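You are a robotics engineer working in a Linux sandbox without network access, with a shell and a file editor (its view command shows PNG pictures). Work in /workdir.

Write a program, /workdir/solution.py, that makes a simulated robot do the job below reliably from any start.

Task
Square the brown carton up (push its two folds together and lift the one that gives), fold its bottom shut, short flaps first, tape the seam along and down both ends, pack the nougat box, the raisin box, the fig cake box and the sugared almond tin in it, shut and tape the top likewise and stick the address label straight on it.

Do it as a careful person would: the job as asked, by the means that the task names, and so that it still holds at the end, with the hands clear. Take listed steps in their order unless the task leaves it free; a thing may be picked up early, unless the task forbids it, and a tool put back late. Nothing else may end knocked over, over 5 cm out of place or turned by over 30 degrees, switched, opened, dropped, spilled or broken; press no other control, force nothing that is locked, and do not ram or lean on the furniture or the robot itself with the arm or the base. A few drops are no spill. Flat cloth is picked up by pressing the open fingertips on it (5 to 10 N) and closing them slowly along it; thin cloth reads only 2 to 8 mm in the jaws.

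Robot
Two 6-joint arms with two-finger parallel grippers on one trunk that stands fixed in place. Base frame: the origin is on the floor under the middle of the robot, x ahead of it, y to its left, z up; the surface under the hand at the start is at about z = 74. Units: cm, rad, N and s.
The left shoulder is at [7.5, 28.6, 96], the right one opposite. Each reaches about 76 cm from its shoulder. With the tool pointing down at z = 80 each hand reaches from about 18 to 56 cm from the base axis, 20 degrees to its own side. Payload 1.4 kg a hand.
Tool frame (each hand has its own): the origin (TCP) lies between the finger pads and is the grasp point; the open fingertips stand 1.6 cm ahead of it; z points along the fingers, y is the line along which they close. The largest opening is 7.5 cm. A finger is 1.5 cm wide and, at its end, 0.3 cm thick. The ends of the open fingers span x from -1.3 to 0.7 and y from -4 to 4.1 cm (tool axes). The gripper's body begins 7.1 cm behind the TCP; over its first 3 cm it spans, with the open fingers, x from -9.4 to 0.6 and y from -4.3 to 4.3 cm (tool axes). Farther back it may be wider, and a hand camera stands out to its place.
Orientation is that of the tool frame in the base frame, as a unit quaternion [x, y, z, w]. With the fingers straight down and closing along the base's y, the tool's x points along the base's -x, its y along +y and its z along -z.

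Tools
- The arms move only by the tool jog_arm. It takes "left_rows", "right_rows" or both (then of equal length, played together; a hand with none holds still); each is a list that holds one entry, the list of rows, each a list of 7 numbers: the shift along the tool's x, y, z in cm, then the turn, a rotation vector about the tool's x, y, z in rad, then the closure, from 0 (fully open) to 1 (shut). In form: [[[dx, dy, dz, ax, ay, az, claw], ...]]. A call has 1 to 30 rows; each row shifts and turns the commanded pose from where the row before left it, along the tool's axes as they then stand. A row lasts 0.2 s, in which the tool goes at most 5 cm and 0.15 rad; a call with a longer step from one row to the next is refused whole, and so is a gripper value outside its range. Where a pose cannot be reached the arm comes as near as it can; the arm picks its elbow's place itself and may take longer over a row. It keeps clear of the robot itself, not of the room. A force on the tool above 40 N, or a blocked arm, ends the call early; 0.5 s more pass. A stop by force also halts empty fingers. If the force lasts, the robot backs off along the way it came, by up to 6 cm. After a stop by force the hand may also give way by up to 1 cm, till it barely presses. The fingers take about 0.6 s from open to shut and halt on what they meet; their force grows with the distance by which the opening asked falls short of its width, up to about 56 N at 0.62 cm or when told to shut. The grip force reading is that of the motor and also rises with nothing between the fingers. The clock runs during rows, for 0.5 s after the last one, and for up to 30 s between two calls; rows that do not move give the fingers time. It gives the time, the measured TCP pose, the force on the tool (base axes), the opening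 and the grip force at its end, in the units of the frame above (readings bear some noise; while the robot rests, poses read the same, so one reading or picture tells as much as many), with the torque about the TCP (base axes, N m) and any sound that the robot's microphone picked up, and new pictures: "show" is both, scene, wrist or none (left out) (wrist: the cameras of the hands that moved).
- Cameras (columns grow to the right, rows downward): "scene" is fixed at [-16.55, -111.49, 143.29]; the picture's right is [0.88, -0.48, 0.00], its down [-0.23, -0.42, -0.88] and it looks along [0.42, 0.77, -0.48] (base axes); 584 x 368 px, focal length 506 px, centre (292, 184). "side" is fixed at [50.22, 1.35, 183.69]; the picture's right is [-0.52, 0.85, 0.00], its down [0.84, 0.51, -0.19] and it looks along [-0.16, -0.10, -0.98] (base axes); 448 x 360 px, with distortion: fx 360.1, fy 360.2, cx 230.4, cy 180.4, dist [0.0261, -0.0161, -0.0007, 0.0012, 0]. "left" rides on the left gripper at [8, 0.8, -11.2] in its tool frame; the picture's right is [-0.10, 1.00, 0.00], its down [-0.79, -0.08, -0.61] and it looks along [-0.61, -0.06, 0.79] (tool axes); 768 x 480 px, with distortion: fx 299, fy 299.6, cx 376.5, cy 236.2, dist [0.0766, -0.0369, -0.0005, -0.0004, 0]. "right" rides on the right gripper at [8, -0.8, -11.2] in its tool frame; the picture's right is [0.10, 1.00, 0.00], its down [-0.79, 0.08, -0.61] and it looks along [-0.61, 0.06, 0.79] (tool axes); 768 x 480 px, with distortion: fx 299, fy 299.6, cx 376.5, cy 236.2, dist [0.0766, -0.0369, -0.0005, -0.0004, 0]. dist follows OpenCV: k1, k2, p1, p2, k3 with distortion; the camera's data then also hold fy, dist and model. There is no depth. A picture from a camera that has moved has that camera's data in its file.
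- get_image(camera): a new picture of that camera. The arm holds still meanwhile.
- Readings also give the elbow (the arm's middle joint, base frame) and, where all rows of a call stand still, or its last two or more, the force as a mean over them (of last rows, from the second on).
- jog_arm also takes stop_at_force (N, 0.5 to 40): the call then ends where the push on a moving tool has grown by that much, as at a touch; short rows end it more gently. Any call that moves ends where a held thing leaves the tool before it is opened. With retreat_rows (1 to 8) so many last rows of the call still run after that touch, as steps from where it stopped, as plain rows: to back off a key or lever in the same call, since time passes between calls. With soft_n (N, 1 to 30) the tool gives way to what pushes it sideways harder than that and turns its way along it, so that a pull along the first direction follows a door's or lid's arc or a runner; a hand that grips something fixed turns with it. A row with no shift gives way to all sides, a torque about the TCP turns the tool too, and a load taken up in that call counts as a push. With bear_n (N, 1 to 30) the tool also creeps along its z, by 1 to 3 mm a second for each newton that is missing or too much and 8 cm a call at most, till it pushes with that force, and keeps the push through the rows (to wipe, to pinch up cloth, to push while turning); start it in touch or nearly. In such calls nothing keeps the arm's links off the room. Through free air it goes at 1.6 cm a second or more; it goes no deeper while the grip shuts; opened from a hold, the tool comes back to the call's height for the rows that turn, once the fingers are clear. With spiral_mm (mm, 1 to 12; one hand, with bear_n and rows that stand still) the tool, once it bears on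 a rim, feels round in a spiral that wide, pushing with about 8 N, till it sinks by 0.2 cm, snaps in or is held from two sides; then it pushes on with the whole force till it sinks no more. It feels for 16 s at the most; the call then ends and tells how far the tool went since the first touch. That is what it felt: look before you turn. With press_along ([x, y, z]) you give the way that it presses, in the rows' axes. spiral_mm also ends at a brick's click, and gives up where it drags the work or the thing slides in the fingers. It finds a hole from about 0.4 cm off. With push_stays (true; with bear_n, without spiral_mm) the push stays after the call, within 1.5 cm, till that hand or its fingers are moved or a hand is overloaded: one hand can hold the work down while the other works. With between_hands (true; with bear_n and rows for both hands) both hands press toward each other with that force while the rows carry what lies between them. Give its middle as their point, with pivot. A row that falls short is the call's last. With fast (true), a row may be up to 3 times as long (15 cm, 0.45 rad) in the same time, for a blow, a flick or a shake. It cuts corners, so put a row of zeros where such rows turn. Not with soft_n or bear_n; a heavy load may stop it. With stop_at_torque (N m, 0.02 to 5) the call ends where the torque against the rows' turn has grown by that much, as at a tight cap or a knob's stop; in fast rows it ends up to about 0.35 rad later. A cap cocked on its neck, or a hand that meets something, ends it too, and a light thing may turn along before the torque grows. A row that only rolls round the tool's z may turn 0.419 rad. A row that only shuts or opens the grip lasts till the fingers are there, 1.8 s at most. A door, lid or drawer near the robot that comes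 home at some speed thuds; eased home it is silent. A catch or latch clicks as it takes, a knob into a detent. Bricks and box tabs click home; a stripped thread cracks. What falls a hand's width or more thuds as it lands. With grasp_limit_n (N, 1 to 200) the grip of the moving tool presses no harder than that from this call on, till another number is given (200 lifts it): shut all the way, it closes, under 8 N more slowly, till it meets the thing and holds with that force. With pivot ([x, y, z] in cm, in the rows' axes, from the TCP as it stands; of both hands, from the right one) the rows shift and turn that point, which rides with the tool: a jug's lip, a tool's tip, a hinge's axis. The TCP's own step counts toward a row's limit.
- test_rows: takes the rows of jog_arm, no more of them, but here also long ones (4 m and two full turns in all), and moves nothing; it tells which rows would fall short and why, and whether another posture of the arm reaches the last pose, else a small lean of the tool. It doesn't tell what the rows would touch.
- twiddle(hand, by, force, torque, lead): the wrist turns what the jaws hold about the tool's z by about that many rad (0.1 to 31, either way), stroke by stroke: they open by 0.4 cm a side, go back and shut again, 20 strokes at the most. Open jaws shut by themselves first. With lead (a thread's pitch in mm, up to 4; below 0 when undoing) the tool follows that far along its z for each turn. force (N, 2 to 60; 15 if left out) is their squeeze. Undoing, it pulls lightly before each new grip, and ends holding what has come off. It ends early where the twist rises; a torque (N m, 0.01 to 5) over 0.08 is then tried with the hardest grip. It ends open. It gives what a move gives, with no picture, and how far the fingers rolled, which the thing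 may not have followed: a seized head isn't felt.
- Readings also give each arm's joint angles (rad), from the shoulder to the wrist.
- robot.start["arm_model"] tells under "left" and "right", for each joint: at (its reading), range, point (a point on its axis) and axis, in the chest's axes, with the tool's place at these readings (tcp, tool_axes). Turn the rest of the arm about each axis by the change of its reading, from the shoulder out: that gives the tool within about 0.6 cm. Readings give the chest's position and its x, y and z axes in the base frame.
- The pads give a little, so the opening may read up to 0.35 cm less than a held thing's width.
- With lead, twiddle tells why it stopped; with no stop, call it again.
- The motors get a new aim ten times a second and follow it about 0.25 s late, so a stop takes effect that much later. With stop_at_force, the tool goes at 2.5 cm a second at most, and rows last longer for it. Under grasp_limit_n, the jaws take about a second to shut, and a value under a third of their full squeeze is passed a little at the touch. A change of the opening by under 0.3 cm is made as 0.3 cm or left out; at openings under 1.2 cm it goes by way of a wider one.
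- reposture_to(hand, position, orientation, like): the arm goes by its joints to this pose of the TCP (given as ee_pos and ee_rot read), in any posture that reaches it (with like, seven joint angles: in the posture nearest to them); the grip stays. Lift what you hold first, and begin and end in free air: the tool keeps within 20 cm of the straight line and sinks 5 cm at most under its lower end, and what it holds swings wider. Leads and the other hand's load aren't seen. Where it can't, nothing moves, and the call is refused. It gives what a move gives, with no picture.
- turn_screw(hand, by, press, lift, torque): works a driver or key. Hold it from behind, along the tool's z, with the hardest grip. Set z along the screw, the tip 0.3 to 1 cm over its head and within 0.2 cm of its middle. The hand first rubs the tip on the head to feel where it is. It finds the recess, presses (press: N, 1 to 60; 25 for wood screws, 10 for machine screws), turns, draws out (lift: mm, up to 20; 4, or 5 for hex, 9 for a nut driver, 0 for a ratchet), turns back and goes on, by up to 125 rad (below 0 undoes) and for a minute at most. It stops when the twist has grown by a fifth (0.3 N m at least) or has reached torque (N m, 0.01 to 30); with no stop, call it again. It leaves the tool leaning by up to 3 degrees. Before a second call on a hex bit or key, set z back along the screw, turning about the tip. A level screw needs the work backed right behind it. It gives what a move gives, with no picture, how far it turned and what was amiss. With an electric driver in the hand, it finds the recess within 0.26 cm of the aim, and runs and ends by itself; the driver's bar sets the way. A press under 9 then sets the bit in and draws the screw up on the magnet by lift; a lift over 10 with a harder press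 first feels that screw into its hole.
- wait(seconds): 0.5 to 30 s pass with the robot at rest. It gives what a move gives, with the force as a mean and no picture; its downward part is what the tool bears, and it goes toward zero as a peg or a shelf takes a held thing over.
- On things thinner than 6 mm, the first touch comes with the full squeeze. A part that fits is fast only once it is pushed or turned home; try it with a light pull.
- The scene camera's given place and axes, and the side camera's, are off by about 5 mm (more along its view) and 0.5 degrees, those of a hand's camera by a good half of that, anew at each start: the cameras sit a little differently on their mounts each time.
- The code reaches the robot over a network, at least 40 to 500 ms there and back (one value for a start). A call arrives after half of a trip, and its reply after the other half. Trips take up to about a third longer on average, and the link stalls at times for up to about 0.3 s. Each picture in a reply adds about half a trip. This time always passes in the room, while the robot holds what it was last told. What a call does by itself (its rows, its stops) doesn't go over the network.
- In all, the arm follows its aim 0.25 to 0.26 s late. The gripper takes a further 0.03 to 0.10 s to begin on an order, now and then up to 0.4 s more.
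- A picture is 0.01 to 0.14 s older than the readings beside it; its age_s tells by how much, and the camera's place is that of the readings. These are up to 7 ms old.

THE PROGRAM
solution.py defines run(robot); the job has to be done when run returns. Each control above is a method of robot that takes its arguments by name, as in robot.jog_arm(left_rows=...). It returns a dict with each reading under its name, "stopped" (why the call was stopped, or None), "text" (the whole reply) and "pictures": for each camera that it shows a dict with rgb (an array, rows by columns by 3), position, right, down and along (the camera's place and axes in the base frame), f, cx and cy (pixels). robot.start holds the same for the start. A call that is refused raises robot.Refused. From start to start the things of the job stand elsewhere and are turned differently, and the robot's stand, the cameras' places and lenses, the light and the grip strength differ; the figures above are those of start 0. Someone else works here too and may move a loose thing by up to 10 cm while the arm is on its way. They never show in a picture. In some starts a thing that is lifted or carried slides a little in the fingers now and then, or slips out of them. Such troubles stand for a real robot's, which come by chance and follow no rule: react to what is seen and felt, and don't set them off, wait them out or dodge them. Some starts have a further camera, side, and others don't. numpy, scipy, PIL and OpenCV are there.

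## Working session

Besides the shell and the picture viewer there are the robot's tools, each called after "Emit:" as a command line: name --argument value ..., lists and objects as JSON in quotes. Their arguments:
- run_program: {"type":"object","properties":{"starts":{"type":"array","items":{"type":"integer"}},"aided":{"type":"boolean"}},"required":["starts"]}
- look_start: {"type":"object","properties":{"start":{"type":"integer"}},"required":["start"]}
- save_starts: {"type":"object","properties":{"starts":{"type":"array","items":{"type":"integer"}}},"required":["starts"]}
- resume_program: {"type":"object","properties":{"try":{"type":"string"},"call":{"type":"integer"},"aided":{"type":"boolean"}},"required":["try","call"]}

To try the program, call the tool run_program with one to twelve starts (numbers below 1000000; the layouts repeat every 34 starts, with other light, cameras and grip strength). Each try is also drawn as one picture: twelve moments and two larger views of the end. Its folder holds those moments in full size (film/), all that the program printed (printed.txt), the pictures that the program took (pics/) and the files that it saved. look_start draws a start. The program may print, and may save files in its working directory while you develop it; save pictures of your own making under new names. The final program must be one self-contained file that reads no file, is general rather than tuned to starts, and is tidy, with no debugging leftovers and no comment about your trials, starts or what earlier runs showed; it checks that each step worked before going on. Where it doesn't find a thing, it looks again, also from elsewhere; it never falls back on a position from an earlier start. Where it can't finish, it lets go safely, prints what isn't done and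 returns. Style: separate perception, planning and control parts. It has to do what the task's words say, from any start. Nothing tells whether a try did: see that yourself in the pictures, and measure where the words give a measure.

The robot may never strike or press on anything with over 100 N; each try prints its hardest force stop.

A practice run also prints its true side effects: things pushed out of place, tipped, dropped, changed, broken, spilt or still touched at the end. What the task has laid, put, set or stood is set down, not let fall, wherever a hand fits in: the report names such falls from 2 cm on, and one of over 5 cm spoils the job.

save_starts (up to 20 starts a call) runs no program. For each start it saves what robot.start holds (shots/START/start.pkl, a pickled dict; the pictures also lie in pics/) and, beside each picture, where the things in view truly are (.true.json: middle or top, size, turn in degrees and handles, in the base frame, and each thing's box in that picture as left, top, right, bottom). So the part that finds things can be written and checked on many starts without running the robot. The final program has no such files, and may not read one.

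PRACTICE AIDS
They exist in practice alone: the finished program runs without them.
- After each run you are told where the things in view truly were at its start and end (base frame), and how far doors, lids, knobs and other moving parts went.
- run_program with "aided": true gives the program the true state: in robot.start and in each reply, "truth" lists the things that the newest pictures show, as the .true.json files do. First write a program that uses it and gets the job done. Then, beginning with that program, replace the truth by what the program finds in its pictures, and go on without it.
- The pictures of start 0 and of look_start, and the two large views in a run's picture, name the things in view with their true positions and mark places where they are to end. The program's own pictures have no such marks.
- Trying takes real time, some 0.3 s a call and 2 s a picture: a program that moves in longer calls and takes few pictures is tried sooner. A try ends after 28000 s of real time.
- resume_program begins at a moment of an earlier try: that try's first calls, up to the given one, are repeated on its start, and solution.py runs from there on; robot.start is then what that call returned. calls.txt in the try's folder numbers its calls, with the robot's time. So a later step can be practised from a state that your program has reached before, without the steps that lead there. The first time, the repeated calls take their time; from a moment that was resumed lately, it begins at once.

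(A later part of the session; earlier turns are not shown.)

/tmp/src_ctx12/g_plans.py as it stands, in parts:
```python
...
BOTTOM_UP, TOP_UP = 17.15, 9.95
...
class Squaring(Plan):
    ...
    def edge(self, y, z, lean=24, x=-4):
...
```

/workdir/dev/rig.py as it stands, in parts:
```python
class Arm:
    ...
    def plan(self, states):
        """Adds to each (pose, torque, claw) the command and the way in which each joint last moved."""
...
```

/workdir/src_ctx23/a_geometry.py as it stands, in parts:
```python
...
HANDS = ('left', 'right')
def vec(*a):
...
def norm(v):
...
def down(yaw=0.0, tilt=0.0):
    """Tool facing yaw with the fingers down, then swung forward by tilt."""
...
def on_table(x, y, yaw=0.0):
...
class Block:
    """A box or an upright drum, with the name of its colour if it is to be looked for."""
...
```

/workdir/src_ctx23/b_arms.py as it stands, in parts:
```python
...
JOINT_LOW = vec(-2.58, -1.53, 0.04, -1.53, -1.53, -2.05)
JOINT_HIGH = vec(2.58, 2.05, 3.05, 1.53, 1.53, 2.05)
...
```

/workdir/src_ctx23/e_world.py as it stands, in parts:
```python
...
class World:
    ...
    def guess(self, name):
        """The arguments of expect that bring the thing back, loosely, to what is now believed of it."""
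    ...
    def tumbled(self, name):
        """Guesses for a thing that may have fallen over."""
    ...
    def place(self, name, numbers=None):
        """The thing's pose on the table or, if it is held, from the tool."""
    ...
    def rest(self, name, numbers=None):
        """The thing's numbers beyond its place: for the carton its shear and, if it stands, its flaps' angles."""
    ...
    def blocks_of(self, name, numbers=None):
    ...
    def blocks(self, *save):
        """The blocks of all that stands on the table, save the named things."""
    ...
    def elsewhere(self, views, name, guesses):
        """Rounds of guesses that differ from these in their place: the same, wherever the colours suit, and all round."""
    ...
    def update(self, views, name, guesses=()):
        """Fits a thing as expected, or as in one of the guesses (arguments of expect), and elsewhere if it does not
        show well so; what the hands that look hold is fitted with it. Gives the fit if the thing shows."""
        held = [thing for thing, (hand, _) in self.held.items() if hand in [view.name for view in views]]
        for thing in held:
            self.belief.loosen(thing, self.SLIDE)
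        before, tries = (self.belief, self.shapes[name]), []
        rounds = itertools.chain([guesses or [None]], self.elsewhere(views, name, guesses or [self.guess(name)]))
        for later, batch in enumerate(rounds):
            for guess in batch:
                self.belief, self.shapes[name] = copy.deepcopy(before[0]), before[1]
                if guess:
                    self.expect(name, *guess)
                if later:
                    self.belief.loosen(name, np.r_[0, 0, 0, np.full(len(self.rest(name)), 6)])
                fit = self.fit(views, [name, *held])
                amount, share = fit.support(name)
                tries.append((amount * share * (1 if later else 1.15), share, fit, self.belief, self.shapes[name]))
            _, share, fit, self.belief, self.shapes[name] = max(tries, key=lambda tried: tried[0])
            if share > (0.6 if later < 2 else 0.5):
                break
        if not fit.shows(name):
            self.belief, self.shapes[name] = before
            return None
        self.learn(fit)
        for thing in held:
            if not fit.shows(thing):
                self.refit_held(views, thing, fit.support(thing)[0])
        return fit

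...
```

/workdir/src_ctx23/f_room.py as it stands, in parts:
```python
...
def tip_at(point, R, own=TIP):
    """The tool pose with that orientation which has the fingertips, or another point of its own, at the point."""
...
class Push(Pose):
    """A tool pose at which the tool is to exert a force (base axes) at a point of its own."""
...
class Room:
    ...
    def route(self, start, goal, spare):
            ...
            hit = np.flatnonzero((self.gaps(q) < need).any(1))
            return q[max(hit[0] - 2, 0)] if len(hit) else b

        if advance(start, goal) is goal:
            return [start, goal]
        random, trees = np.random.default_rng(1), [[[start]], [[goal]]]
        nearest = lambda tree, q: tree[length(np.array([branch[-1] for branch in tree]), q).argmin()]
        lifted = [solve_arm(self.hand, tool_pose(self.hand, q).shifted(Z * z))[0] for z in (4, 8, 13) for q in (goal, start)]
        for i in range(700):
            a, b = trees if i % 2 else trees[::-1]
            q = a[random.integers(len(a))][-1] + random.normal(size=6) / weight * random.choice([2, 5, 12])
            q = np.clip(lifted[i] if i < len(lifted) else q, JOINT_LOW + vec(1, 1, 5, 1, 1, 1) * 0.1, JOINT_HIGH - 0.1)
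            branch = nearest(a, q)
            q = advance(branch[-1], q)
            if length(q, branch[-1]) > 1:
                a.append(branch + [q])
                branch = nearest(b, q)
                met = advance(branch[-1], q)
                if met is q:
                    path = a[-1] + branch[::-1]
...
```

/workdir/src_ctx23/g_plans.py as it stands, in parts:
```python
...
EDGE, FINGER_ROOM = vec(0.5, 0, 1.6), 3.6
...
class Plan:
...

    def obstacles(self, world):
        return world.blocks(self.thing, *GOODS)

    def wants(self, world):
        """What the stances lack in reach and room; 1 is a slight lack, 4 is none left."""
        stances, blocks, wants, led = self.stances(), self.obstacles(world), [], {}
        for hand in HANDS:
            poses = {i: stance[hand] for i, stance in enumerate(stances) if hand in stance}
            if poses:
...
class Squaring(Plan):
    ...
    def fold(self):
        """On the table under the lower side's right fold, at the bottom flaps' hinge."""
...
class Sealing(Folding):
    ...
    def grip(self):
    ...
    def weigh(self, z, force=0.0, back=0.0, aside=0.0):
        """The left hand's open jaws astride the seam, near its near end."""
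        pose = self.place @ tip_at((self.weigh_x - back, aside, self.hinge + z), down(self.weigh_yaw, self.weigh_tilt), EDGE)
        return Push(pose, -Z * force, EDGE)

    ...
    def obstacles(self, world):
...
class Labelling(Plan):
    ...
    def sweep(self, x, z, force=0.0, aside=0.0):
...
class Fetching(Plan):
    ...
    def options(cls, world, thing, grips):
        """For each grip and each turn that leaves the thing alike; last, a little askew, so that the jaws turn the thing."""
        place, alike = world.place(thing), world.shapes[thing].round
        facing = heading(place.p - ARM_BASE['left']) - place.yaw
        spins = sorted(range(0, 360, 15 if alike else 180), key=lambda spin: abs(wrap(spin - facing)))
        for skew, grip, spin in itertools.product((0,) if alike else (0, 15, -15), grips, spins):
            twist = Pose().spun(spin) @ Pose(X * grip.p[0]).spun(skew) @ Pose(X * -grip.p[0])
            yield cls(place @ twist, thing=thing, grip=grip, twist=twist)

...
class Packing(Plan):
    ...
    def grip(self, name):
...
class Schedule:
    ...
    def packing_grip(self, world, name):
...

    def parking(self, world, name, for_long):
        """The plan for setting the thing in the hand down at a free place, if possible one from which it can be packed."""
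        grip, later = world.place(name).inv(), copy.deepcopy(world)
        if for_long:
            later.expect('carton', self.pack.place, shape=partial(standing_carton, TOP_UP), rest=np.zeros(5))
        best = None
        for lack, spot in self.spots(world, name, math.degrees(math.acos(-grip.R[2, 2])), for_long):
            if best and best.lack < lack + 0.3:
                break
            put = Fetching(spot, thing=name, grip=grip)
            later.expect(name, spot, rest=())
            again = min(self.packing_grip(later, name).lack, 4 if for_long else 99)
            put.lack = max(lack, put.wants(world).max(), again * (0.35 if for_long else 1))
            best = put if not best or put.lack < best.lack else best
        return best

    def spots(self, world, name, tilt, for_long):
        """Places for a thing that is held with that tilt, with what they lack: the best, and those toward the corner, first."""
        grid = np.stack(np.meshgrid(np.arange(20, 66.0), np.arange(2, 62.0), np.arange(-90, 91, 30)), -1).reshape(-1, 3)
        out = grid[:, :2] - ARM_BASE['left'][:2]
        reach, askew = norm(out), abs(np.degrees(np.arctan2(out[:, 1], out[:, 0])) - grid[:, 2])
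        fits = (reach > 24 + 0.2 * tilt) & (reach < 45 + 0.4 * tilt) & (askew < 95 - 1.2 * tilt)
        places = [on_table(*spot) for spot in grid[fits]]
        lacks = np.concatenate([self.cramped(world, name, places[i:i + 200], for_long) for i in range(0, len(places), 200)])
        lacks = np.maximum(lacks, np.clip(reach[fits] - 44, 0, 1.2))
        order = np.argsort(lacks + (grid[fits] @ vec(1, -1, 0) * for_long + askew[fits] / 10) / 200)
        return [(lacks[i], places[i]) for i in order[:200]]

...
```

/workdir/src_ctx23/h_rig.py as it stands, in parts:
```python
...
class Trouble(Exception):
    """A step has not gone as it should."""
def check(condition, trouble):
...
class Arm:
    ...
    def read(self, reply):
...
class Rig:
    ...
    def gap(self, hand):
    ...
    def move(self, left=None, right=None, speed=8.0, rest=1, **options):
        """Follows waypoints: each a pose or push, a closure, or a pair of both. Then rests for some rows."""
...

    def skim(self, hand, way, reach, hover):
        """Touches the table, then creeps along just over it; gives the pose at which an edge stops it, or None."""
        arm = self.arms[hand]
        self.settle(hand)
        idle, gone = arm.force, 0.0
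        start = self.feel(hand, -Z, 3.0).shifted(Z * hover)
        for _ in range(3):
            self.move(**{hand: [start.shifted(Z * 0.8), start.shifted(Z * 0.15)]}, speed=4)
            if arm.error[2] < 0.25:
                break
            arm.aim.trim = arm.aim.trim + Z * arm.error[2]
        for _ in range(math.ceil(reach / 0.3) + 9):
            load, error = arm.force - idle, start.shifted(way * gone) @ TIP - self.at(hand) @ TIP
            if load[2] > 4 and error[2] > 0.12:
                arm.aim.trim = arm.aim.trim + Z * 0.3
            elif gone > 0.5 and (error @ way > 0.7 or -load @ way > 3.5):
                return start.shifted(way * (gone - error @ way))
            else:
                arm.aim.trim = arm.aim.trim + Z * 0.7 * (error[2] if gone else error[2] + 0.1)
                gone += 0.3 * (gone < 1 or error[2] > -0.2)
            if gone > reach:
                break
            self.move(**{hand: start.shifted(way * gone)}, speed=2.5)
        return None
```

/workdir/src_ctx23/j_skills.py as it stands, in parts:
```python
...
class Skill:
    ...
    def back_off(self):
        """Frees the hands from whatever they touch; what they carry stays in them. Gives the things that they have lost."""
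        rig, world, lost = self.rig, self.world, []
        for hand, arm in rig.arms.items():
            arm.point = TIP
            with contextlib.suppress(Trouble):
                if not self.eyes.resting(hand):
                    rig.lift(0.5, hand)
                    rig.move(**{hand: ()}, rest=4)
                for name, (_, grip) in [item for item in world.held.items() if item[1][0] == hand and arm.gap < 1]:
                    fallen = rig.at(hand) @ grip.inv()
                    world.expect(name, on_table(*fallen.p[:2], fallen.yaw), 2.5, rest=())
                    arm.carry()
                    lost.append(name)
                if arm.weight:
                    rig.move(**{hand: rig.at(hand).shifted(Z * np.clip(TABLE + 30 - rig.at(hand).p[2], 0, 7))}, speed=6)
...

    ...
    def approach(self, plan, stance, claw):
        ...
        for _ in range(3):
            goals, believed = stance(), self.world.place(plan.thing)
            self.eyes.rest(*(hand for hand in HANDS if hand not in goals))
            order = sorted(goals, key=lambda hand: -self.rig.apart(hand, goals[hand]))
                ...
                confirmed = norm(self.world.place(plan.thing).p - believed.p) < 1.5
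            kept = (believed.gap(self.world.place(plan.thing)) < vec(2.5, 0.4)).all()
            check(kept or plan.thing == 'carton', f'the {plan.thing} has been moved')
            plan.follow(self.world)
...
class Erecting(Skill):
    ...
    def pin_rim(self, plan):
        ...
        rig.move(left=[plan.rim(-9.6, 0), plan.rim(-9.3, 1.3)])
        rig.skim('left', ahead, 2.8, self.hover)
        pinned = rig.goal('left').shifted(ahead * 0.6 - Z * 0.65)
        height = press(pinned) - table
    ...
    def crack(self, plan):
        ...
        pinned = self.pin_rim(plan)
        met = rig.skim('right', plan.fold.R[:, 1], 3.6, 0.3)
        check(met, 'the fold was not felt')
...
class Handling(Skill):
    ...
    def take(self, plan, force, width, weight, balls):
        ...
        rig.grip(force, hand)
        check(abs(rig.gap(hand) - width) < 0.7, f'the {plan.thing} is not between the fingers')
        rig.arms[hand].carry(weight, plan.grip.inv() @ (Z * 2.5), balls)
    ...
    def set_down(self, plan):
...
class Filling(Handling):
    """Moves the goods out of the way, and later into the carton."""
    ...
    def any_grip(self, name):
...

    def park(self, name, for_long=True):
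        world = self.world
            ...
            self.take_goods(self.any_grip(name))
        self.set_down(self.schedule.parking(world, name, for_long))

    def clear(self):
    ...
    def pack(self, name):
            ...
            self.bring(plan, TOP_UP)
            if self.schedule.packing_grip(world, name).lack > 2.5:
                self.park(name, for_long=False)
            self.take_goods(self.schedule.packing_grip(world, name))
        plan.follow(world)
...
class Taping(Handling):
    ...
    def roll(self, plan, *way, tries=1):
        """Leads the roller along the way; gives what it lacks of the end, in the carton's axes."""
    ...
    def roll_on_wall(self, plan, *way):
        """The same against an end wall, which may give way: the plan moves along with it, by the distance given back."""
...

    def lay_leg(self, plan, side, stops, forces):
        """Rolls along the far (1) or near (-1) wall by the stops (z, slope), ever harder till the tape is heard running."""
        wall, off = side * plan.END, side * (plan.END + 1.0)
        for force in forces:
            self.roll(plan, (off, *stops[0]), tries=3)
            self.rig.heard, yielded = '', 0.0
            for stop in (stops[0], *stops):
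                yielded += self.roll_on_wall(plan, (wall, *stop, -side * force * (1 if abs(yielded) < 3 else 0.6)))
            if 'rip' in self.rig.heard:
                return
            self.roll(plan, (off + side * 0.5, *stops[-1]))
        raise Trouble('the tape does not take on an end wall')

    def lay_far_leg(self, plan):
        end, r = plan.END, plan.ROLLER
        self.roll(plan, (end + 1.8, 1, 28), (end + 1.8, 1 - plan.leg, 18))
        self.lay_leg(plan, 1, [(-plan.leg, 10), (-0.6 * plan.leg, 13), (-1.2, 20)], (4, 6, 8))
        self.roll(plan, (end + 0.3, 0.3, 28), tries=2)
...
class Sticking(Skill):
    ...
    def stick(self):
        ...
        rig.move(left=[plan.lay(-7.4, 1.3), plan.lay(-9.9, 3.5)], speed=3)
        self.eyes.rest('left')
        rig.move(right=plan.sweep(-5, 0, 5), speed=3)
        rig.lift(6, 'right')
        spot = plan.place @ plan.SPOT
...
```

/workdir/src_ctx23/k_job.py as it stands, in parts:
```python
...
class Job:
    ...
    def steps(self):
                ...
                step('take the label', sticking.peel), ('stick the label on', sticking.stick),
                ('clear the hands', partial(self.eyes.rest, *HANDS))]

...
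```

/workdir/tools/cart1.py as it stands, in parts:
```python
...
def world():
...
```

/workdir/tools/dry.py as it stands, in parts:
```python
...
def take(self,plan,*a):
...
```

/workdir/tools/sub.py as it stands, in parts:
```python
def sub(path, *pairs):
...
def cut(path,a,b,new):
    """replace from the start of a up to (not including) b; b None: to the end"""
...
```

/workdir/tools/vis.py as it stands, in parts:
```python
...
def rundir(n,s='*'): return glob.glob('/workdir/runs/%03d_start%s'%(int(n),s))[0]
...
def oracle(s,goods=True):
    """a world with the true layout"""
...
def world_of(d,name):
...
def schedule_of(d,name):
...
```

```bash
cd /workdir && cat tools/sub.py; sed -n 1,60p tools/vis.py; grep -n "class Block" -A32 src/*.py | head -50; cat tools/dry.py | head -90
```

```text
def sub(path, *pairs):
    path='/workdir/'+path; s=open(path).read()
    for a,b in pairs:
        assert s.count(a)==1,(path,a,s.count(a)); s=s.replace(a,b)
    open(path,'w').write(s)
def cut(path,a,b,new):
    """replace from the start of a up to (not including) b; b None: to the end"""
    path='/workdir/'+path; s=open(path).read(); assert s.count(a)==1,(a,s.count(a)); i=s.index(a); j=len(s) if b is None else s.index(b,i+1)
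    open(path,'w').write(s[:i]+new+s[j:])
import sys,json,glob,pickle,time,os
os.environ.setdefault('OPENBLAS_NUM_THREADS','1')
for _f in sorted(glob.glob('/workdir/src/[a-z]_*.py')): exec(compile(open(_f).read(),_f,'exec'))
np.set_printoptions(precision=2,suppress=True,linewidth=200)
def rundir(n,s='*'): return glob.glob('/workdir/runs/%03d_start%s'%(int(n),s))[0]
def tool_of(r,h): return Pose(r[h+'_ee_pos'],Rotation.from_quat(r[h+'_ee_rot']).as_matrix())
def load(path,reply):
    p=json.load(open(path+'.json')); p['rgb']=cv2.imread(path+'.png')[:,:,::-1].copy()
    v=View(path.split('_')[-1],p); v.rgb=p['rgb']; v.tool=tool_of(reply,v.name) if v.name in HANDS else None
    v.arms=[b for h in HANDS for b in arm_blocks(h,tool_of(reply,h),reply[h+'_finger_gap'])]
    return v
def things(s):
    T={}
    for f in [f for k in range(s%34,1000,34) for f in glob.glob('/workdir/shots/%d/pics/*.true.json'%k)]:
        j=json.load(open(f))
        for t in (j if isinstance(j,list) else j['things']): T[t['name']]=t
    return T
def draw(view,e,found=None,scale=1,hid=True):
    im=cv2.resize(view.rgb[:,:,::-1],None,fx=scale,fy=scale,interpolation=cv2.INTER_CUBIC)
    if hid:
        g=np.stack(np.meshgrid(np.arange(im.shape[1]),np.arange(im.shape[0])),-1)/scale
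        m=view.hidden(g,np.median(e.distance) if len(e.distance) else 200); im[m,0]=np.minimum(im[m,0].astype(int)+70,255)
    for i,(u,a,o) in enumerate(zip(e.uv,e.along,e.outer)):
        f=1 if found is None else found[i]
        col=((0,255,0) if o else (255,255,0)) if f>0.35 else ((0,0,255) if o else (255,0,255))
        cv2.line(im,*[tuple((((u+k*a+0.5)*scale-0.5)*16).round().astype(int).tolist()) for k in (-.3,.3)],col,1,cv2.LINE_AA,4)
    return im
def sheet(ims,cols,s=1,path='/workdir/view/a.png'):
    w,h=int(ims[0].shape[1]*s),int(ims[0].shape[0]*s)
    ims=[cv2.resize(i,(w,h),interpolation=cv2.INTER_AREA) for i in ims]
    while len(ims)%cols: ims.append(ims[0]*0)
    cv2.imwrite(path,np.vstack([np.hstack(ims[i:i+cols]) for i in range(0,len(ims),cols)]))
def text(im,s): cv2.putText(im,s,(4,20),0,.7,(0,255,255),2); return im
def log_of(d):
    L=pickle.load(open(d+'/log.pkl','rb')); last={}
    for r in L:
        for k,v in last.items(): r.setdefault(k,v)
        last={k:v for k,v in r.items() if k.startswith(HANDS)}
    return L
def start_views(s):
    r=pickle.load(open('/workdir/shots/%d/start.pkl'%s,'rb')); V={}
    for n,p in r['pictures'].items():
        v=V[n]=View(n,p); v.tool=tool_of(r,n) if n in HANDS else None; v.rgb=p['rgb']; v.arms=[b for h in HANDS for b in arm_blocks(h,tool_of(r,h),r[h+'_finger_gap'])]
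    return r,V
def true_flat(T):
    t=T['brown carton back wall']; return on_table(*t['centre'][:2],heading(-np.array(t['axis'])))@Pose((0,4,0))
def true_blocks(T):
    b=lying_carton(true_flat(T)@Pose(Y*3.5))
    if 'address label' in T: t=T['address label']; b+=feeder_blocks(on_table(*t['centre'][:2],t['yaw']+90))
    for n in GOODS:
        if n in T: b+=GOODS[n](on_table(*T[n]['centre'][:2],T[n]['yaw']))
    return b
def truth_of(r):
    return {t['name'].replace('brown carton ', '').replace('brown carton', 'front wall'):t for t in r.get('truth') or []}
def true_state(T):
    """middle pose (z toward top), shear, top flaps, bottom flaps; None if too few parts"""
    th=next((T[k]['now'] for k in ('left wall','right wall') if k in T),None)
    if th is None: return None
    cs=cos_sin; d=vec(-cs(th)[0],cs(th)[1],0); n=vec(cs(th)[1],cs(th)[0],0)
    mid={'front':(vec(0,-7.5,0),-Y),'back':(vec(0,-7.5,0)+15*d,Y),'left':(vec(11,-7.5,0)+7.5*d,n),'right':(vec(-11,-7.5,0)+7.5*d,-n)}
src/a_geometry.py:135:class Block:
src/a_geometry.py-136-    """A box or an upright drum, with the name of its colour if it is to be looked for."""
src/a_geometry.py-137-
src/a_geometry.py-138-    def __init__(self, pose, size, paint=None, form=BOX):
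src/a_geometry.py-139-        self.pose, self.half, self.paint, self.form = pose, np.array(size, float) / 2, paint, form
src/a_geometry.py-140-
src/a_geometry.py-141-    def moved(self, by):
src/a_geometry.py-142-        return Block(by @ self.pose, 2 * self.half, self.paint, self.form)
src/a_geometry.py-143-
src/a_geometry.py-144-    def local(self, points):
src/a_geometry.py-145-        return (points - self.pose.p) @ self.pose.R
src/a_geometry.py-146-
src/a_geometry.py-147-    def distance(self, points):
src/a_geometry.py-148-        d = abs(self.local(points)) - self.half
src/a_geometry.py-149-        return norm(np.maximum(d, 0)) + np.minimum(d.max(-1), 0)
src/a_geometry.py-150-
src/a_geometry.py-151-    def entry(self, eye, points):
src/a_geometry.py-152-        """Where the rays from the eye through the points enter it, as a share of the way to them; inf if they miss."""
src/a_geometry.py-153-        normals, offsets = self.form[:2]
src/a_geometry.py-154-        start = self.local(eye) / self.half
src/a_geometry.py-155-        closing = (self.local(points) / self.half - start) @ normals.T
src/a_geometry.py-156-        share = (offsets - normals @ start) / np.where(abs(closing) < 1e-9, 1e-9, closing)
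src/a_geometry.py-157-        enter, leave = np.where(closing < -1e-9, share, 0).max(1), np.where(closing < -1e-9, np.inf, share).min(1)
src/a_geometry.py-158-        return np.where(enter < leave, enter, np.inf)
# dry.py "range(34)" [v]: the whole job on a kinematic stand-in, with true places
exec(open('/workdir/tools/vis.py').read())
import traceback
V=len(sys.argv)>2
class Fake:
    Refused=KeyError
    def __init__(s,k): s.start=pickle.load(open('/workdir/shots/%d/start.pkl'%[j for j in range(k%34,1000,34) if os.path.exists('/workdir/shots/%d/start.pkl'%j)][0],'rb'))
def note(s):
    if s.split(':')[0] not in [n.split(':')[0] for n in NOTES]: NOTES.append(s)
def jog(self,steps,options):
    global SIM,NC; SIM+=0.2*len(steps)+0.8; NC+=1; self.heard+='rip'
    where=sys._getframe(2).f_code.co_name; f=sys._getframe(2)
    while isinstance(f.f_locals.get('self'),(Rig,Eyes)): f=f.f_back
    tag='%s%d'%(f.f_code.co_name,f.f_lineno)+('<'+f.f_back.f_code.co_name if f.f_code.co_name in ('approach','roll') else '')
    for h in steps[0]:
        arm=self.arms[h]; q=np.array([solve_arm(h,s[h].pose)[0] for s in steps]); ms=[solve_arm(h,s[h].command) for s in steps]
        m=min(min(st,*(a-JOINT_LOW),*(JOINT_HIGH-a)) for a,st in ms)
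        if m<0.0: note('%s %s J:%.2f'%(tag,h[0],m))
        if where!='travel':
            room=self.room(h,None,('carton',*[n for n in CUR if n in self.world.shapes])); room.others=None; g=room.gaps(q)
            if g[:,:2].min()<-0.3: note('%s %s trunk:%.1f'%(tag,h[0],g[:,:2].min()))
            if g[:,3:].min()<0.2: note('%s %s thing:%.1f'%(tag,h[0],g[:,3:].min()))
        arm.aim=steps[-1][h]; arm.at=arm.aim.pose
        arm.gap=FULL_GAP*(1-arm.aim.claw) if arm.aim.claw<1 else f.f_locals.get('width',arm.gap if arm.weight else 0.3)
    a=arms_apart(*[np.array([solve_arm(h,s[h].command if h in s else self.arms[h].aim.command)[0] for s in steps]) for h in HANDS]).min()
    if a<1.5: note('%s apart:%.1f'%(tag,a))
Rig.jog=jog
_check=check
def check(c,t):
    if t!='the finger has missed the rim': _check(c,t)
def wait(self,t):
    global SIM; SIM+=t
Rig.wait=wait
Rig.skim=lambda self,h,way,reach,hover:(self.move(**{h:self.goal(h).shifted(way*1.8+Z*(TABLE+hover-(self.goal(h)@TIP)[2]))}),self.goal(h))[1]
def see(self,name,*hands,guesses=()):
    global NP; NP+=len(hands)+2
    if guesses: self.world.expect(name,*guesses[-1])
    return [1]
Rig.view=lambda *a:None; Eyes.see=see; Eyes.views=lambda *a:[]; World.colour=lambda s,v,p,pts:None if p=='white' else 1; World.update=lambda *a:True
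def survey(self):
    o=oracle(S); 
    for n in o.shapes: self.world.put(n,o.shapes[n],o.belief[n],[.3]*3)
    self.world.floor=TABLE; self.rest(*HANDS)
Eyes.survey=survey
Skill.insist=lambda self,step,*a:step(*a)
_take=Handling.take
def take(self,plan,*a):
    CUR[:]=[plan.thing]
    if plan.wants(self.world).max()>2.5: note('take %s lack:%.0f'%(plan.thing[:3],plan.wants(self.world).max()))
    _take(self,plan,*a)
Handling.take=take
_sd=Handling.set_down
def sd(self,plan):
    CUR[:]=[plan.thing]
    if plan.thing!='gun': DID.append('%s(%.0f,%.0f)%s'%(plan.thing[:3],*plan.place.p[:2],'!%.0f'%plan.lack if plan.lack>1.5 else ''))
    _sd(self,plan)
Handling.set_down=sd
_st=Sliding.stroke
_dr=Skill.draw
def dr(self,move,width):
    CUR[:]=[move.thing]
    if move.thing=='gun': DID.append('draw%.0f/%.0f!%.0f'%(move.start.gap(move.place)[0],57*move.start.gap(move.place)[1],move.lack))
    _dr(self,move,width)
Skill.draw=dr
def st(self,w):
    r=_st(self,w); DID.append('slide%s%.1f'%(''.join(h[0] for h in r.points),r.shares[-1]) if r else 'NOSLIDE'); return r
Sliding.stroke=st
_bo=Bringing.options.__func__
_way=Bringing.way
def way(self):
    if sys._getframe(1).f_code.co_name!='stances' and self.thing=='carton' and self.crowding(job.world).max()>2: note('carry %s:%.0f'%(sys._getframe(1).f_code.co_name,self.crowding(job.world).max()))
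    return _way(self)
Bringing.way=way
Bringing.options=classmethod(lambda c,*a:(DID.append('bring'),_bo(c,*a))[1])
_route=Room.route
def route(self,a,b,spare):
    t=time.time(); r=_route(self,a,b,spare)
    if r is None and V: print('     no route',self.hand,spare,'%.1fs'%(time.time()-t),'q',a,b,'gaps',*[np.r_[g[:3],g[3:-1].min(),g[-1]] for g in self.gaps(np.array([a,b]))])
    return r
Room.route=route
for S in eval(sys.argv[1]):
    NOTES,DID,CUR,SIM,NC,NP=[],[],[],0,0,0; t0=time.time(); job=Job(Fake(S))
    for words,action in job.steps():
        t=time.time(); s0=SIM
        if 'label' in words: CUR[:]=['feeder']
        try: action()
        except Trouble as e:
            tb=[f for f in traceback.extract_tb(e.__traceback__) if 'skills' in f.filename]
            NOTES.append('TROUBLE %s: %s (%s)'%(words,e,' '.join('%s%d'%(f.name,f.lineno) for f in tb))); break
        if V and words.startswith('find'): print({k:'%.0f %.0f %.0f !%.1f'%(*v.place.p[:2],v.place.yaw,v.lack) for k,v in vars(job.taping.schedule).items() if isinstance(v,Plan)})
```

```bash
cd /workdir && cp -r src src_ctx24 && cat > /tmp/e6.py <<'EOF'
exec(open('/workdir/tools/sub.py').read())
sub('src/g_plans.py',
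 ("""    def obstacles(self, world):
        return world.blocks(self.thing)

    def footprints(self):
        return []


class Packing""", """    def obstacles(self, world):
        return world.blocks(self.thing) + [Block(block.pose, 2 * block.half + (2, 2, 0)) for block in world.blocks_of('feeder')]

    def footprints(self):
        return []


class Packing"""),
 ("(0,) if alike else (0, 15, -15), grips", "(0,) if alike else (0, 10, -10), grips"),
 ("""        pose = self.place @ tip_at((self.weigh_x - back, aside, self.hinge + z), down(self.weigh_yaw, self.weigh_tilt), EDGE)
        return Push(pose, -Z * force, EDGE)""",
  """        R = down(self.weigh_yaw, self.weigh_tilt - 5 * (self.hinge == BOTTOM_UP))
        return Push(self.place @ tip_at((self.weigh_x - back, aside, self.hinge + z), R, EDGE), -Z * force, EDGE)"""),
 ("""    def parking(self, world, name, for_long):
        \"\"\"The plan for setting the thing in the hand down at a free place, if possible one from which it can be packed.\"\"\"""",
  """    def parking(self, world, name, for_long, shunned):
        \"\"\"The plan for setting the thing in the hand down at a free place, away from the shunned points and, if possible,
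        one from which it can be packed.\"\"\""""),
 ("self.spots(world, name, math.degrees(math.acos(-grip.R[2, 2])), for_long):", "self.spots(world, name, math.degrees(math.acos(-grip.R[2, 2])), for_long, shunned):"),
 ("    def spots(self, world, name, tilt, for_long):", "    def spots(self, world, name, tilt, for_long, shunned):"),
 ("""        places = [on_table(*spot) for spot in grid[fits]]
""", """        for point in shunned:
            fits &= norm(grid[:, :2] - point[:2]) > 5
        places = [on_table(*spot) for spot in grid[fits]]
"""),
)
sub('src/j_skills.py',
 ("check(abs(rig.gap(hand) - width) < 0.7, f'the {plan.thing} is not between the fingers')",
  "check(-0.7 < rig.gap(hand) - width < 0.3, f'the {plan.thing} is not squarely between the fingers')"),
 ("""            goals, believed = stance(), self.world.place(plan.thing)
""", """            goals, believed, shape = stance(), self.world.place(plan.thing), self.world.shapes[plan.thing]
"""),
 ("""            kept = (believed.gap(self.world.place(plan.thing)) < vec(2.5, 0.4)).all()
""", """            kept = (believed.gap(self.world.place(plan.thing)) < vec(2.5, 0.4)).all() and self.world.shapes[plan.thing] is shape
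"""),
 ("""        self.set_down(self.schedule.parking(world, name, for_long))
""", """        self.set_down(self.schedule.parking(world, name, for_long, shunned))
"""),
 ("    def park(self, name, for_long=True):", "    def park(self, name, for_long=True, shunned=()):"),
 ("""            if self.schedule.packing_grip(world, name).lack > 2.5:
                self.park(name, for_long=False)
""", """            shunned = [world.place(name).p] if self.attempt in (2, 4) else []
            if shunned or self.schedule.packing_grip(world, name).lack > 2.5:
                self.park(name, False, shunned)
"""),
 ("""        rig.skim('left', ahead, 2.8, self.hover)
""", """        rig.skim('left', ahead, (1.9, 2.8), self.hover)
"""),
 ("met = rig.skim('right', plan.fold.R[:, 1], 3.6, 0.3)", "met = rig.skim('right', plan.fold.R[:, 1], (0.5, 3.6), 0.3)"),
 ("""        self.eyes.rest('left')
        rig.move(right=plan.sweep(-5, 0, 5), speed=3)
""", """        with contextlib.suppress(Trouble):
            self.eyes.rest('left')
        rig.move(right=plan.sweep(-5, 0, 5), speed=3)
"""),
)
sub('src/h_rig.py',
 ("""    def skim(self, hand, way, reach, hover):
        \"\"\"Touches the table, then creeps along just over it; gives the pose at which an edge stops it, or None.\"\"\"
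        arm = self.arms[hand]
""", """    def skim(self, hand, way, span, hover):
        \"\"\"Touches the table, then creeps along just over it; gives the pose at which an edge stops it within the span, or None.\"\"\"
        arm, (least, reach) = self.arms[hand], span
"""),
 ("elif gone > 0.5 and (error", "elif gone > least and (error"),
)
sub('src/e_world.py',
 ("self.elsewhere(views, name, guesses or [self.guess(name)]))", "self.elsewhere(views, name, guesses or self.tumbled(name)))"),
)
sub('src/f_room.py',
 ("""        for i in range(700):
""", """        low, high = JOINT_LOW + vec(1, 1, 5, 1, 1, 1) * 0.1, JOINT_HIGH - 0.1
        low[0], high[0] = (max(low[0], ends[:, 0].min() - 0.15), high[0]) if self.hand == 'left' else (low[0], min(high[0], ends[:, 0].max() + 0.15))
        for i in range(700):
"""),
 ("else q, JOINT_LOW + vec(1, 1, 5, 1, 1, 1) * 0.1, JOINT_HIGH - 0.1)", "else q, low, high)"),
)
EOF
python3 /tmp/e6.py && grep -n "def solve_arm" -B12 -A32 src/b_arms.py | head -80; python3 tools/pins.py 123_25 123_28 123_29 123_30 123_31 123_32 2>&1 | head -60
```

```text
4-# The arms' build
5-# ======================================================================================================================
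6-ARM_BASE = {'left': vec(6, 30, 96), 'right': vec(6, -30, 96)}
7-UPPER_ARM, FOREARM, FOREARM_BEND = 26.4, math.hypot(24.5, 6.0), math.atan2(6.0, 24.5)
8-JOINT_LOW = vec(-2.58, -1.53, 0.04, -1.53, -1.53, -2.05)
9-JOINT_HIGH = vec(2.58, 2.05, 3.05, 1.53, 1.53, 2.05)
10-JOINT_STIFFNESS = vec(80, 80, 80, 10, 10, 10) * 100
11-WRIST = vec(-4.4, 0, -16.63)
12-TIP = vec(-0.25, 0, 1.6)
13-FULL_GAP = 7.5
14-
15-
16:def solve_arm(hand, pose):
17-    """Joint angles (yaw, three pitches, side swing, roll) for a tool pose, and its margin to full stretch (dm)."""
18-    base = ARM_BASE[hand]
19-    wrist = pose @ WRIST
20-    yaw = math.atan2(wrist[1] - base[1], wrist[0] - base[0])
21-    c, s = math.cos(yaw), math.sin(yaw)
22-    M = np.array([[c, s, 0], [-s, c, 0], [0, 0, 1]]) @ pose.R * (-1, 1, -1)
23-    pitch, roll = math.atan2(M[0, 2], M[2, 2]), math.atan2(M[1, 0], M[1, 1])
24-    swing = -math.asin(min(max(M[1, 2], -1), 1))
25-    r = math.hypot(*(wrist - base)[:2]) - 2 + 7.4 * math.sin(pitch)
26-    h = wrist[2] - base[2] + 7.4 * math.cos(pitch)
27-    span = math.hypot(r, h)
28-    bend = math.acos(min(max((span ** 2 - UPPER_ARM ** 2 - FOREARM ** 2) / (2 * UPPER_ARM * FOREARM), -1), 0.997))
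29-    lean = math.atan2(r, h) - math.atan2(FOREARM * math.sin(bend), UPPER_ARM + FOREARM * math.cos(bend))
30-    elbow = bend + FOREARM_BEND
31-    q = vec(yaw, lean, elbow, (pitch - lean - elbow + 2 * math.pi) % (2 * math.pi) - math.pi, swing, roll)
32-    return q, (UPPER_ARM + FOREARM - span) / 10
33-
34-
35-def joint_axes(hand, q):
36-    """Axes of the six joints, a point on each, and the tool's pose."""
37-    R = from_rotvec(Z * q[0])
38-    side, out = R[:, 1], R[:, 0]
39-    shoulder = ARM_BASE[hand] + 2 * out
40-    elbow = shoulder + UPPER_ARM * (out * math.sin(q[1]) + Z * math.cos(q[1]))
41-    a = q[1] + q[2] - FOREARM_BEND
42-    joint4 = elbow + FOREARM * (out * math.sin(a) + Z * math.cos(a))
43-    R = R @ from_rotvec(Y * (q[1] + q[2] + q[3] - math.pi))
44-    wrist, swing_axis = joint4 - 7.4 * R[:, 2], R[:, 0]
45-    R = R @ from_rotvec(X * q[4]) @ from_rotvec(Z * q[5])
46-    return (np.array([Z, side, side, side, swing_axis, R[:, 2]]),
47-            np.array([ARM_BASE[hand], shoulder, elbow, joint4, wrist, wrist]), Pose(wrist, R * (-1, 1, -1)) @ Pose(-WRIST))
48-
123_25 #108 at(50 -17 -11) y17.1 z0 -0.01 table x-14.63 z-0.03 F[-4  9], x-12.24 z0.00 F[-4 10] | skim -14.1/0.27 -13.8/0.27 -13.5/0.31 -13.2/0.38 -13.0/0.31 d(0.0 0.0 -0)
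123_25 #145 at(50 -17 -11) y16.9 z0 0.01 table x-14.35 z0.08 F[0 6], x-13.29 z0.00 F[-4  9] | skim -14.5/0.46 -14.5/0.75 -14.3/0.35 -14.1/0.21 -14.1/0.14 d(0.0 0.0 -0)
123_25 #179 at(50 -17 -11) y16.9 z0 0.36 table x-14.46 z-0.29 F[-2  5], x-11.76 z0.00 F[-4  8] | skim -12.5/0.69 -12.5/0.36 -12.2/0.38 -11.9/0.34 -11.6/0.42 d(0.0 0.0 -0)
      right -18.1/0.43 -17.8/0.57 -17.8/0.48 -17.8/0.40 -17.7/0.38 -17.6/0.59 -14.6/9.92 -11.1/12.39 -19.2/7.08 d(0.6 -0.4 -2) sh72 L x-11.83 z-0.00 F[0 6]
123_28 #134 at(53 -29 -21) y16.4 z0 0.57 table x-14.40 z-0.79 F[-3  8], x-11.37 z0.00 F[0 6] | skim -12.5/1.76 -12.3/1.69 -12.0/1.69 -11.7/1.76 -11.4/1.70 d(0.0 0.0 0)
123_28 #172 at(53 -29 -21) y16.3 z0 0.04 table x-14.39 z-0.27 F[-3  7], x-11.72 z0.00 F[-4  9] | skim -12.7/0.29 -12.4/0.38 -12.1/0.35 -11.8/0.30 -11.6/0.33 d(0.0 0.0 0)
      right -18.4/0.34 -18.1/0.32 -18.1/0.28 -18.0/0.27 -18.0/0.27 -17.9/0.39 -14.6/9.49 -11.4/12.29 -19.6/6.68 d(0.8 0.1 -1) sh72 L x-11.72 z0.01 F[0 7]
123_29 #92 at(47 -25 -23) y15.7 z0 0.48 table x-14.44 z-0.26 F[-5 11], x-12.33 z0.00 F[-5 12] | skim -12.8/0.42 -12.5/0.55 -12.1/0.51 -12.1/0.40 -12.2/0.37 d(0.1 -0.0 -1)
      right -19.0/0.35 -18.7/0.28 -18.7/0.22 -18.6/0.18 -18.6/0.20 -18.6/0.29 -15.7/9.52 -12.2/12.33 -20.3/6.64 d(1.6 0.1 1) sh72 L x-12.34 z0.02 F[-2  8]
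123_30 #127 at(52 -26 -21) y16.6 z0 0.23 table x-14.81 z-0.32 F[-3  8], x-12.31 z0.00 F[-1  8] | skim -13.1/0.52 -12.9/0.29 -12.5/0.33 -12.2/0.26 -12.1/0.32 d(0.0 -0.0 -0)
      right -18.3/0.07 -17.9/0.00 -17.8/-0.03 -17.8/0.01 -17.8/0.04 -17.8/0.14 -14.8/9.34 -11.5/11.88 -19.5/6.42 d(0.7 0.1 -2) sh72 L x-12.28 z0.04 F[0 6]
123_31 #107 at(50 -19 -13) y16.0 z0 0.01 table x-14.42 z-0.24 F[-3  6], x-12.02 z0.00 F[-5 10] | skim -12.8/0.51 -12.5/0.34 -12.2/0.38 -11.9/0.39 -11.9/0.38 d(0.1 -0.0 -0)
      right -18.6/0.27 -18.3/0.32 -18.3/0.29 -18.2/0.21 -18.2/0.17 -18.2/0.32 -14.9/9.52 -11.7/12.22 -19.8/6.56 d(0.7 0.1 -2) sh71 L x-11.98 z0.02 F[-2  6]
123_32 #133 at(52 -8 -4) y16.9 z0 0.14 table x-14.52 z-0.24 F[-2  6], x-11.85 z0.00 F[-4 11] | skim -12.0/0.57 -11.9/0.58 -12.1/0.18 -11.8/0.27 -11.8/0.33 d(0.1 0.0 -0)
      right -18.0/-0.01 -17.8/0.01 -17.7/-0.02 -17.7/-0.06 -17.7/-0.09 -17.6/0.01 -14.2/9.73 -11.2/12.13 -19.4/6.61 d(0.8 0.3 -2) sh72 L x-11.91 z0.01 F[-2  8]
```

```bash
cd /workdir && cat > /tmp/e7.py <<'EOF'
exec(open('/workdir/tools/sub.py').read())
cut('src/j_skills.py', "    def lay_leg(self, plan, side, stops, forces):", "    def lay_far_leg", '''    def lay_leg(self, plan, side, stops, forces):
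        """Rolls along the far (1) or near (-1) wall by the stops (z, slope), ever harder till the tape is heard running.
        It eases off where the carton slides, and sooner where that is toward the table's edge."""
        wall, off, yielded = side * plan.END, side * (plan.END + 1.0), 0.0
        for force in forces:
            self.roll(plan, (off, *stops[0]), tries=3)
            self.rig.heard, before = '', yielded
            for stop in (stops[0], *stops):
                push = np.clip(force + 1.2 + 1.5 * yielded, 3, force) if side > 0 else force * (1 if abs(yielded - before) < 3 else 0.6)
                yielded += self.roll_on_wall(plan, (wall, *stop, -side * push))
            if 'rip' in self.rig.heard:
                return
            self.roll(plan, (off + side * 0.5, *stops[-1]))
        raise Trouble('the tape does not take on an end wall')

''')
sub('src/j_skills.py', ("(-1.2, 20)], (4, 6, 8))", "(-1.2, 20)], (4, 5.5, 7))"))
sub('src/k_job.py', ("""('clear the hands', partial(self.eyes.rest, *HANDS))]""", """step('clear the hands', sticking.withdraw)]"""))
s=open('/workdir/src/j_skills.py').read()
s+='''
    def withdraw(self):
        self.eyes.rest(*HANDS[::-1 if self.attempt % 2 else 1])
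'''
open('/workdir/src/j_skills.py','w').write(s)
EOF
python3 /tmp/e7.py && python3 tools/farleg.py 123 | head -30; cat tools/farleg.py | head -30
```

```text
23_102 bot 364 x0 43.2 slide -0.0 n 4 rip [2, 3] Fr [6, 7, 7, 7] Fl [-3  3 11] [-3  2 11]
23_102 top 800 x0 46.4 slide -0.0 n 4 rip [0] Fr [2, 0, 4, 5] Fl [-3  3 10] [-3  2 11]
23_110 bot 350 x0 45.2 slide 0.0 n 4 rip [2] Fr [2, 7, 7, 5] Fl [-3  2 11] [-2  2 11]
23_110 top 819 x0 48.2 slide -0.0 n 4 rip [0, 2, 3] Fr [7, 2, 4, 8] Fl [-4  2 11] [-3  2 10]
123_25 bot 450 x0 45.1 slide 0.0 n 4 rip [2, 3] Fr [7, 7, 7, 6] Fl [ 0  0 12] [-1  0 12]
123_28 bot 460 x0 46.0 slide 0.9 n 4 rip [2, 3] Fr [5, 6, 7, 6] Fl [ 1  0 11] [-1  1 11]
123_28 top 970 x0 46.7 slide -0.0 n 4 rip [0, 2, 3] Fr [5, 9, 7, 7] Fl [-3  4 10] [-1  2 11]
123_29 bot 356 x0 42.6 slide 0.0 n 4 rip [2, 3] Fr [6, 6, 5, 6] Fl [ 0  0 11] [ 0  0 12]
123_29 top 822 x0 47.0 slide 0.0 n 4 rip [1, 2, 3] Fr [6, 8, 5, 5] Fl [-1 -1 10] [ 0 -1  9]
123_30 bot 411 x0 44.5 slide 0.6 n 4 rip [2, 3] Fr [8, 6, 7, 4] Fl [ 0  0 12] [-1  0 10]
123_30 top 881 x0 47.9 slide -0.0 n 4 rip [0, 1, 2, 3] Fr [8, 7, 7, 7] Fl [-4  2 11] [-1  2 10]
123_31 bot 379 x0 43.6 slide 0.0 n 4 rip [2, 3] Fr [4, 0, 4, 6] Fl [-2  2 10] [-2  3 11]
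123_31 top 830 x0 46.8 slide 0.0 n 4 rip [0, 2, 3] Fr [7, 8, 5, 7] Fl [-1  2  9] [-1  1  9]
123_32 bot 526 x0 46.0 slide 7.4 n 8 rip [6] Fr [0, 7, 5, 6, 6, 6, 6, 6] Fl [0 0 9] [ 0  0 11]
123_32 bot 574 x0 36.6 slide 0.1 n 4 rip [3] Fr [5, 6, 6, 5] Fl [-5  1 12] [-5  1 12]
123_41 bot 461 x0 46.0 slide 0.0 n 4 rip [2, 3] Fr [6, 5, 6, 8] Fl [-4  2 11] [-3  3 10]
123_55 bot 393 x0 45.0 slide 0.0 n 4 rip [2, 3] Fr [7, 7, 4, 6] Fl [-3  3 11] [-3  3 11]
123_55 top 934 x0 47.8 slide -0.0 n 4 rip [0, 2] Fr [6, 2, 8, 3] Fl [-3  4 11] [-2  4 11]
123_72 bot 464 x0 42.9 slide 0.2 n 4 rip [2, 3] Fr [6, 6, 5, 6] Fl [ 0  0 12] [ 0  1 13]
123_72 top 896 x0 46.5 slide 0.0 n 4 rip [0, 2, 3] Fr [4, 7, 7, 5] Fl [-2  4 12] [-4  4 12]
123_87 bot 402 x0 44.8 slide 0.0 n 4 rip [2, 3] Fr [5, 8, 7, 6] Fl [-2  3 11] [-2  2 12]
# farleg.py RUN...: each far leg: tries, slide of the carton, left hand's force
exec(open('/workdir/tools/vis.py').read())
np.set_printoptions(precision=1)
for d in [d for a in sys.argv[1:] for d in sorted(glob.glob('/workdir/runs/%s_start*'%a))]:
    if not os.path.exists(d+'/log.pkl'): continue
    L=log_of(d); i=0
    while i<len(L):
        if 'lay_far_leg' in L[i]['where'] and L[i]['name']=='jog_arm':
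            j=i
            while j<len(L) and ('lay_far_leg' in L[j]['where'] or 'lay_leg' in L[j]['where'] or 'watch' in L[j]['where']): j+=1
            seg=[r for r in L[i:j] if r['name']=='jog_arm']; st=[true_state(truth_of(r)) for r in seg]
            xs=[s[0].p[0] for s in st if s]; up=[s for s in st if s][0][0].R[2,2]>0
            walls=[r for r in seg if 'roll_on_wall' in r['where']]
            rip=[k for k,r in enumerate(walls) if 'rip' in str(r.get('heard') or '')]
            print(d[-11:].replace('start',''),'top' if up else 'bot',L[i]['call'],'x0 %.1f slide %.1f'%(xs[0],xs[0]-xs[-1]),'n',len(walls),'rip',rip,'Fr',[round(r['right_contact_force'][0]) for r in walls],'Fl',np.round(walls[0]['left_contact_force']).astype(int),np.round(walls[-1]['left_contact_force']).astype(int))
            i=j
        i+=1
```

```bash
cd /workdir && (timeout 400 python3 tools/dry.py "[25]" > /tmp/d25.txt 2>&1 &) ; cat > /tmp/t25.py <<'EOF'
exec(open('/workdir/tools/vis.py').read())
d=rundir(123,25); w=world_of(d,'15'); S=schedule_of(d,'15'); name='fig cake box'
print('at',w.place(name).p,w.place(name).yaw,'feeder',w.place('feeder').p,w.place('feeder').yaw,'carton',w.place('carton').p,w.place('carton').yaw)
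print('pack grip lack',S.packing_grip(w,name).lack)
F=Filling.__new__(Filling); F.world=w
g=F.any_grip(name); print('any',g.lack)
w.take(name,'left',g.grip)
t=time.time(); p=S.parking(w,name,False,()); print(p.place.p,p.place.yaw,p.lack,time.time()-t)
p=S.parking(w,name,False,[p.place.p]); print(p.place.p,p.place.yaw,p.lack)
EOF
timeout 300 python3 /tmp/t25.py; timeout 250 python3 tools/dry.py "[32]"; cat /tmp/d25.txt
```

```text
at [31. 45. 74.] 29.999999999999996 feeder [55.3  18.36 74.  ] -0.10275781223275718 carton [39.87 -2.63 74.  ] 54.94670276264341
pack grip lack 11.540766659985955
any 0.0
[33. 21. 74.] -29.999999999999996 0.1795040686308793 2.1018197536468506
[41. 33. 74.] 0.0 4.6338717866356145
32 sim 1231 calls 500 pics 226 cpu 57 fig(40,43) sug(49,40) nou(61,47) slidelr1.0 bring nou(42,19)!4 fig(39,45) bring | take nou lack:7; approach88<take l thing:-0.2; take383 l thing:-1.1; take384 l thing:-1.1; take387 l thing:-0.8; take391 l thing:-0.7; crack177 l trunk:-0.5
25 sim 1191 calls 487 pics 221 cpu 47 fig(31,45) sug(41,46) slidel1.0 bring nou(34,21) fig(35,24) bring | 
```

```bash
cd /workdir && sed -n 90,110p tools/dry.py; sed 's#/workdir/src/#/workdir/src_ctx24/#' tools/vis.py > /tmp/vis_old.py; sed 's#/workdir/tools/vis.py#/tmp/vis_old.py#; s#Rig.skim=lambda self,h,way,reach#Rig.skim=lambda self,h,way,reach#' tools/dry.py > /tmp/dry_old.py; (timeout 250 python3 /tmp/dry_old.py "[32]" > /tmp/o32.txt 2>&1 &); cat > /tmp/t32.py <<'EOF'
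exec(open('/workdir/tools/vis.py').read())
o=oracle(32)
for n in o.shapes: print(n,o.belief[n][:3])
EOF
python3 /tmp/t32.py; sleep 70; cat /tmp/o32.txt
```

```text
        if V and words.startswith('find'): print({k:'%.0f %.0f %.0f !%.1f'%(*v.place.p[:2],v.place.yaw,v.lack) for k,v in vars(job.taping.schedule).items() if isinstance(v,Plan)})
        if V: print('   %-36s sim %3.0f cpu %.1f'%(words,SIM-s0,time.time()-t))
    print(S,'sim %.0f calls %d pics %d cpu %.0f'%(SIM,NC,NP,time.time()-t0),' '.join(DID),'|','; '.join(NOTES),flush=True)
table [34.41 50.66  0.08]
gun [ 58.55 -43.19   7.37]
poster [ 80.28 -19.78  -8.23]
carton [ 48.67 -17.2   -0.57]
feeder [64.  25.8 -9. ]
nougat box [ 54.7  22.4 -82. ]
fig cake box [ 42.2  11.1 133. ]
raisin box [ 44.5  29.1 121. ]
sugared almond tin [ 52.6   7.6 176. ]
32 sim 1186 calls 486 pics 223 cpu 58 fig(40,46) sug(48,40) nou(37,21)!3 slidelr1.0 bring fig(39,45) bring | take391 l thing:-0.4; crack177 l trunk:-0.5
```

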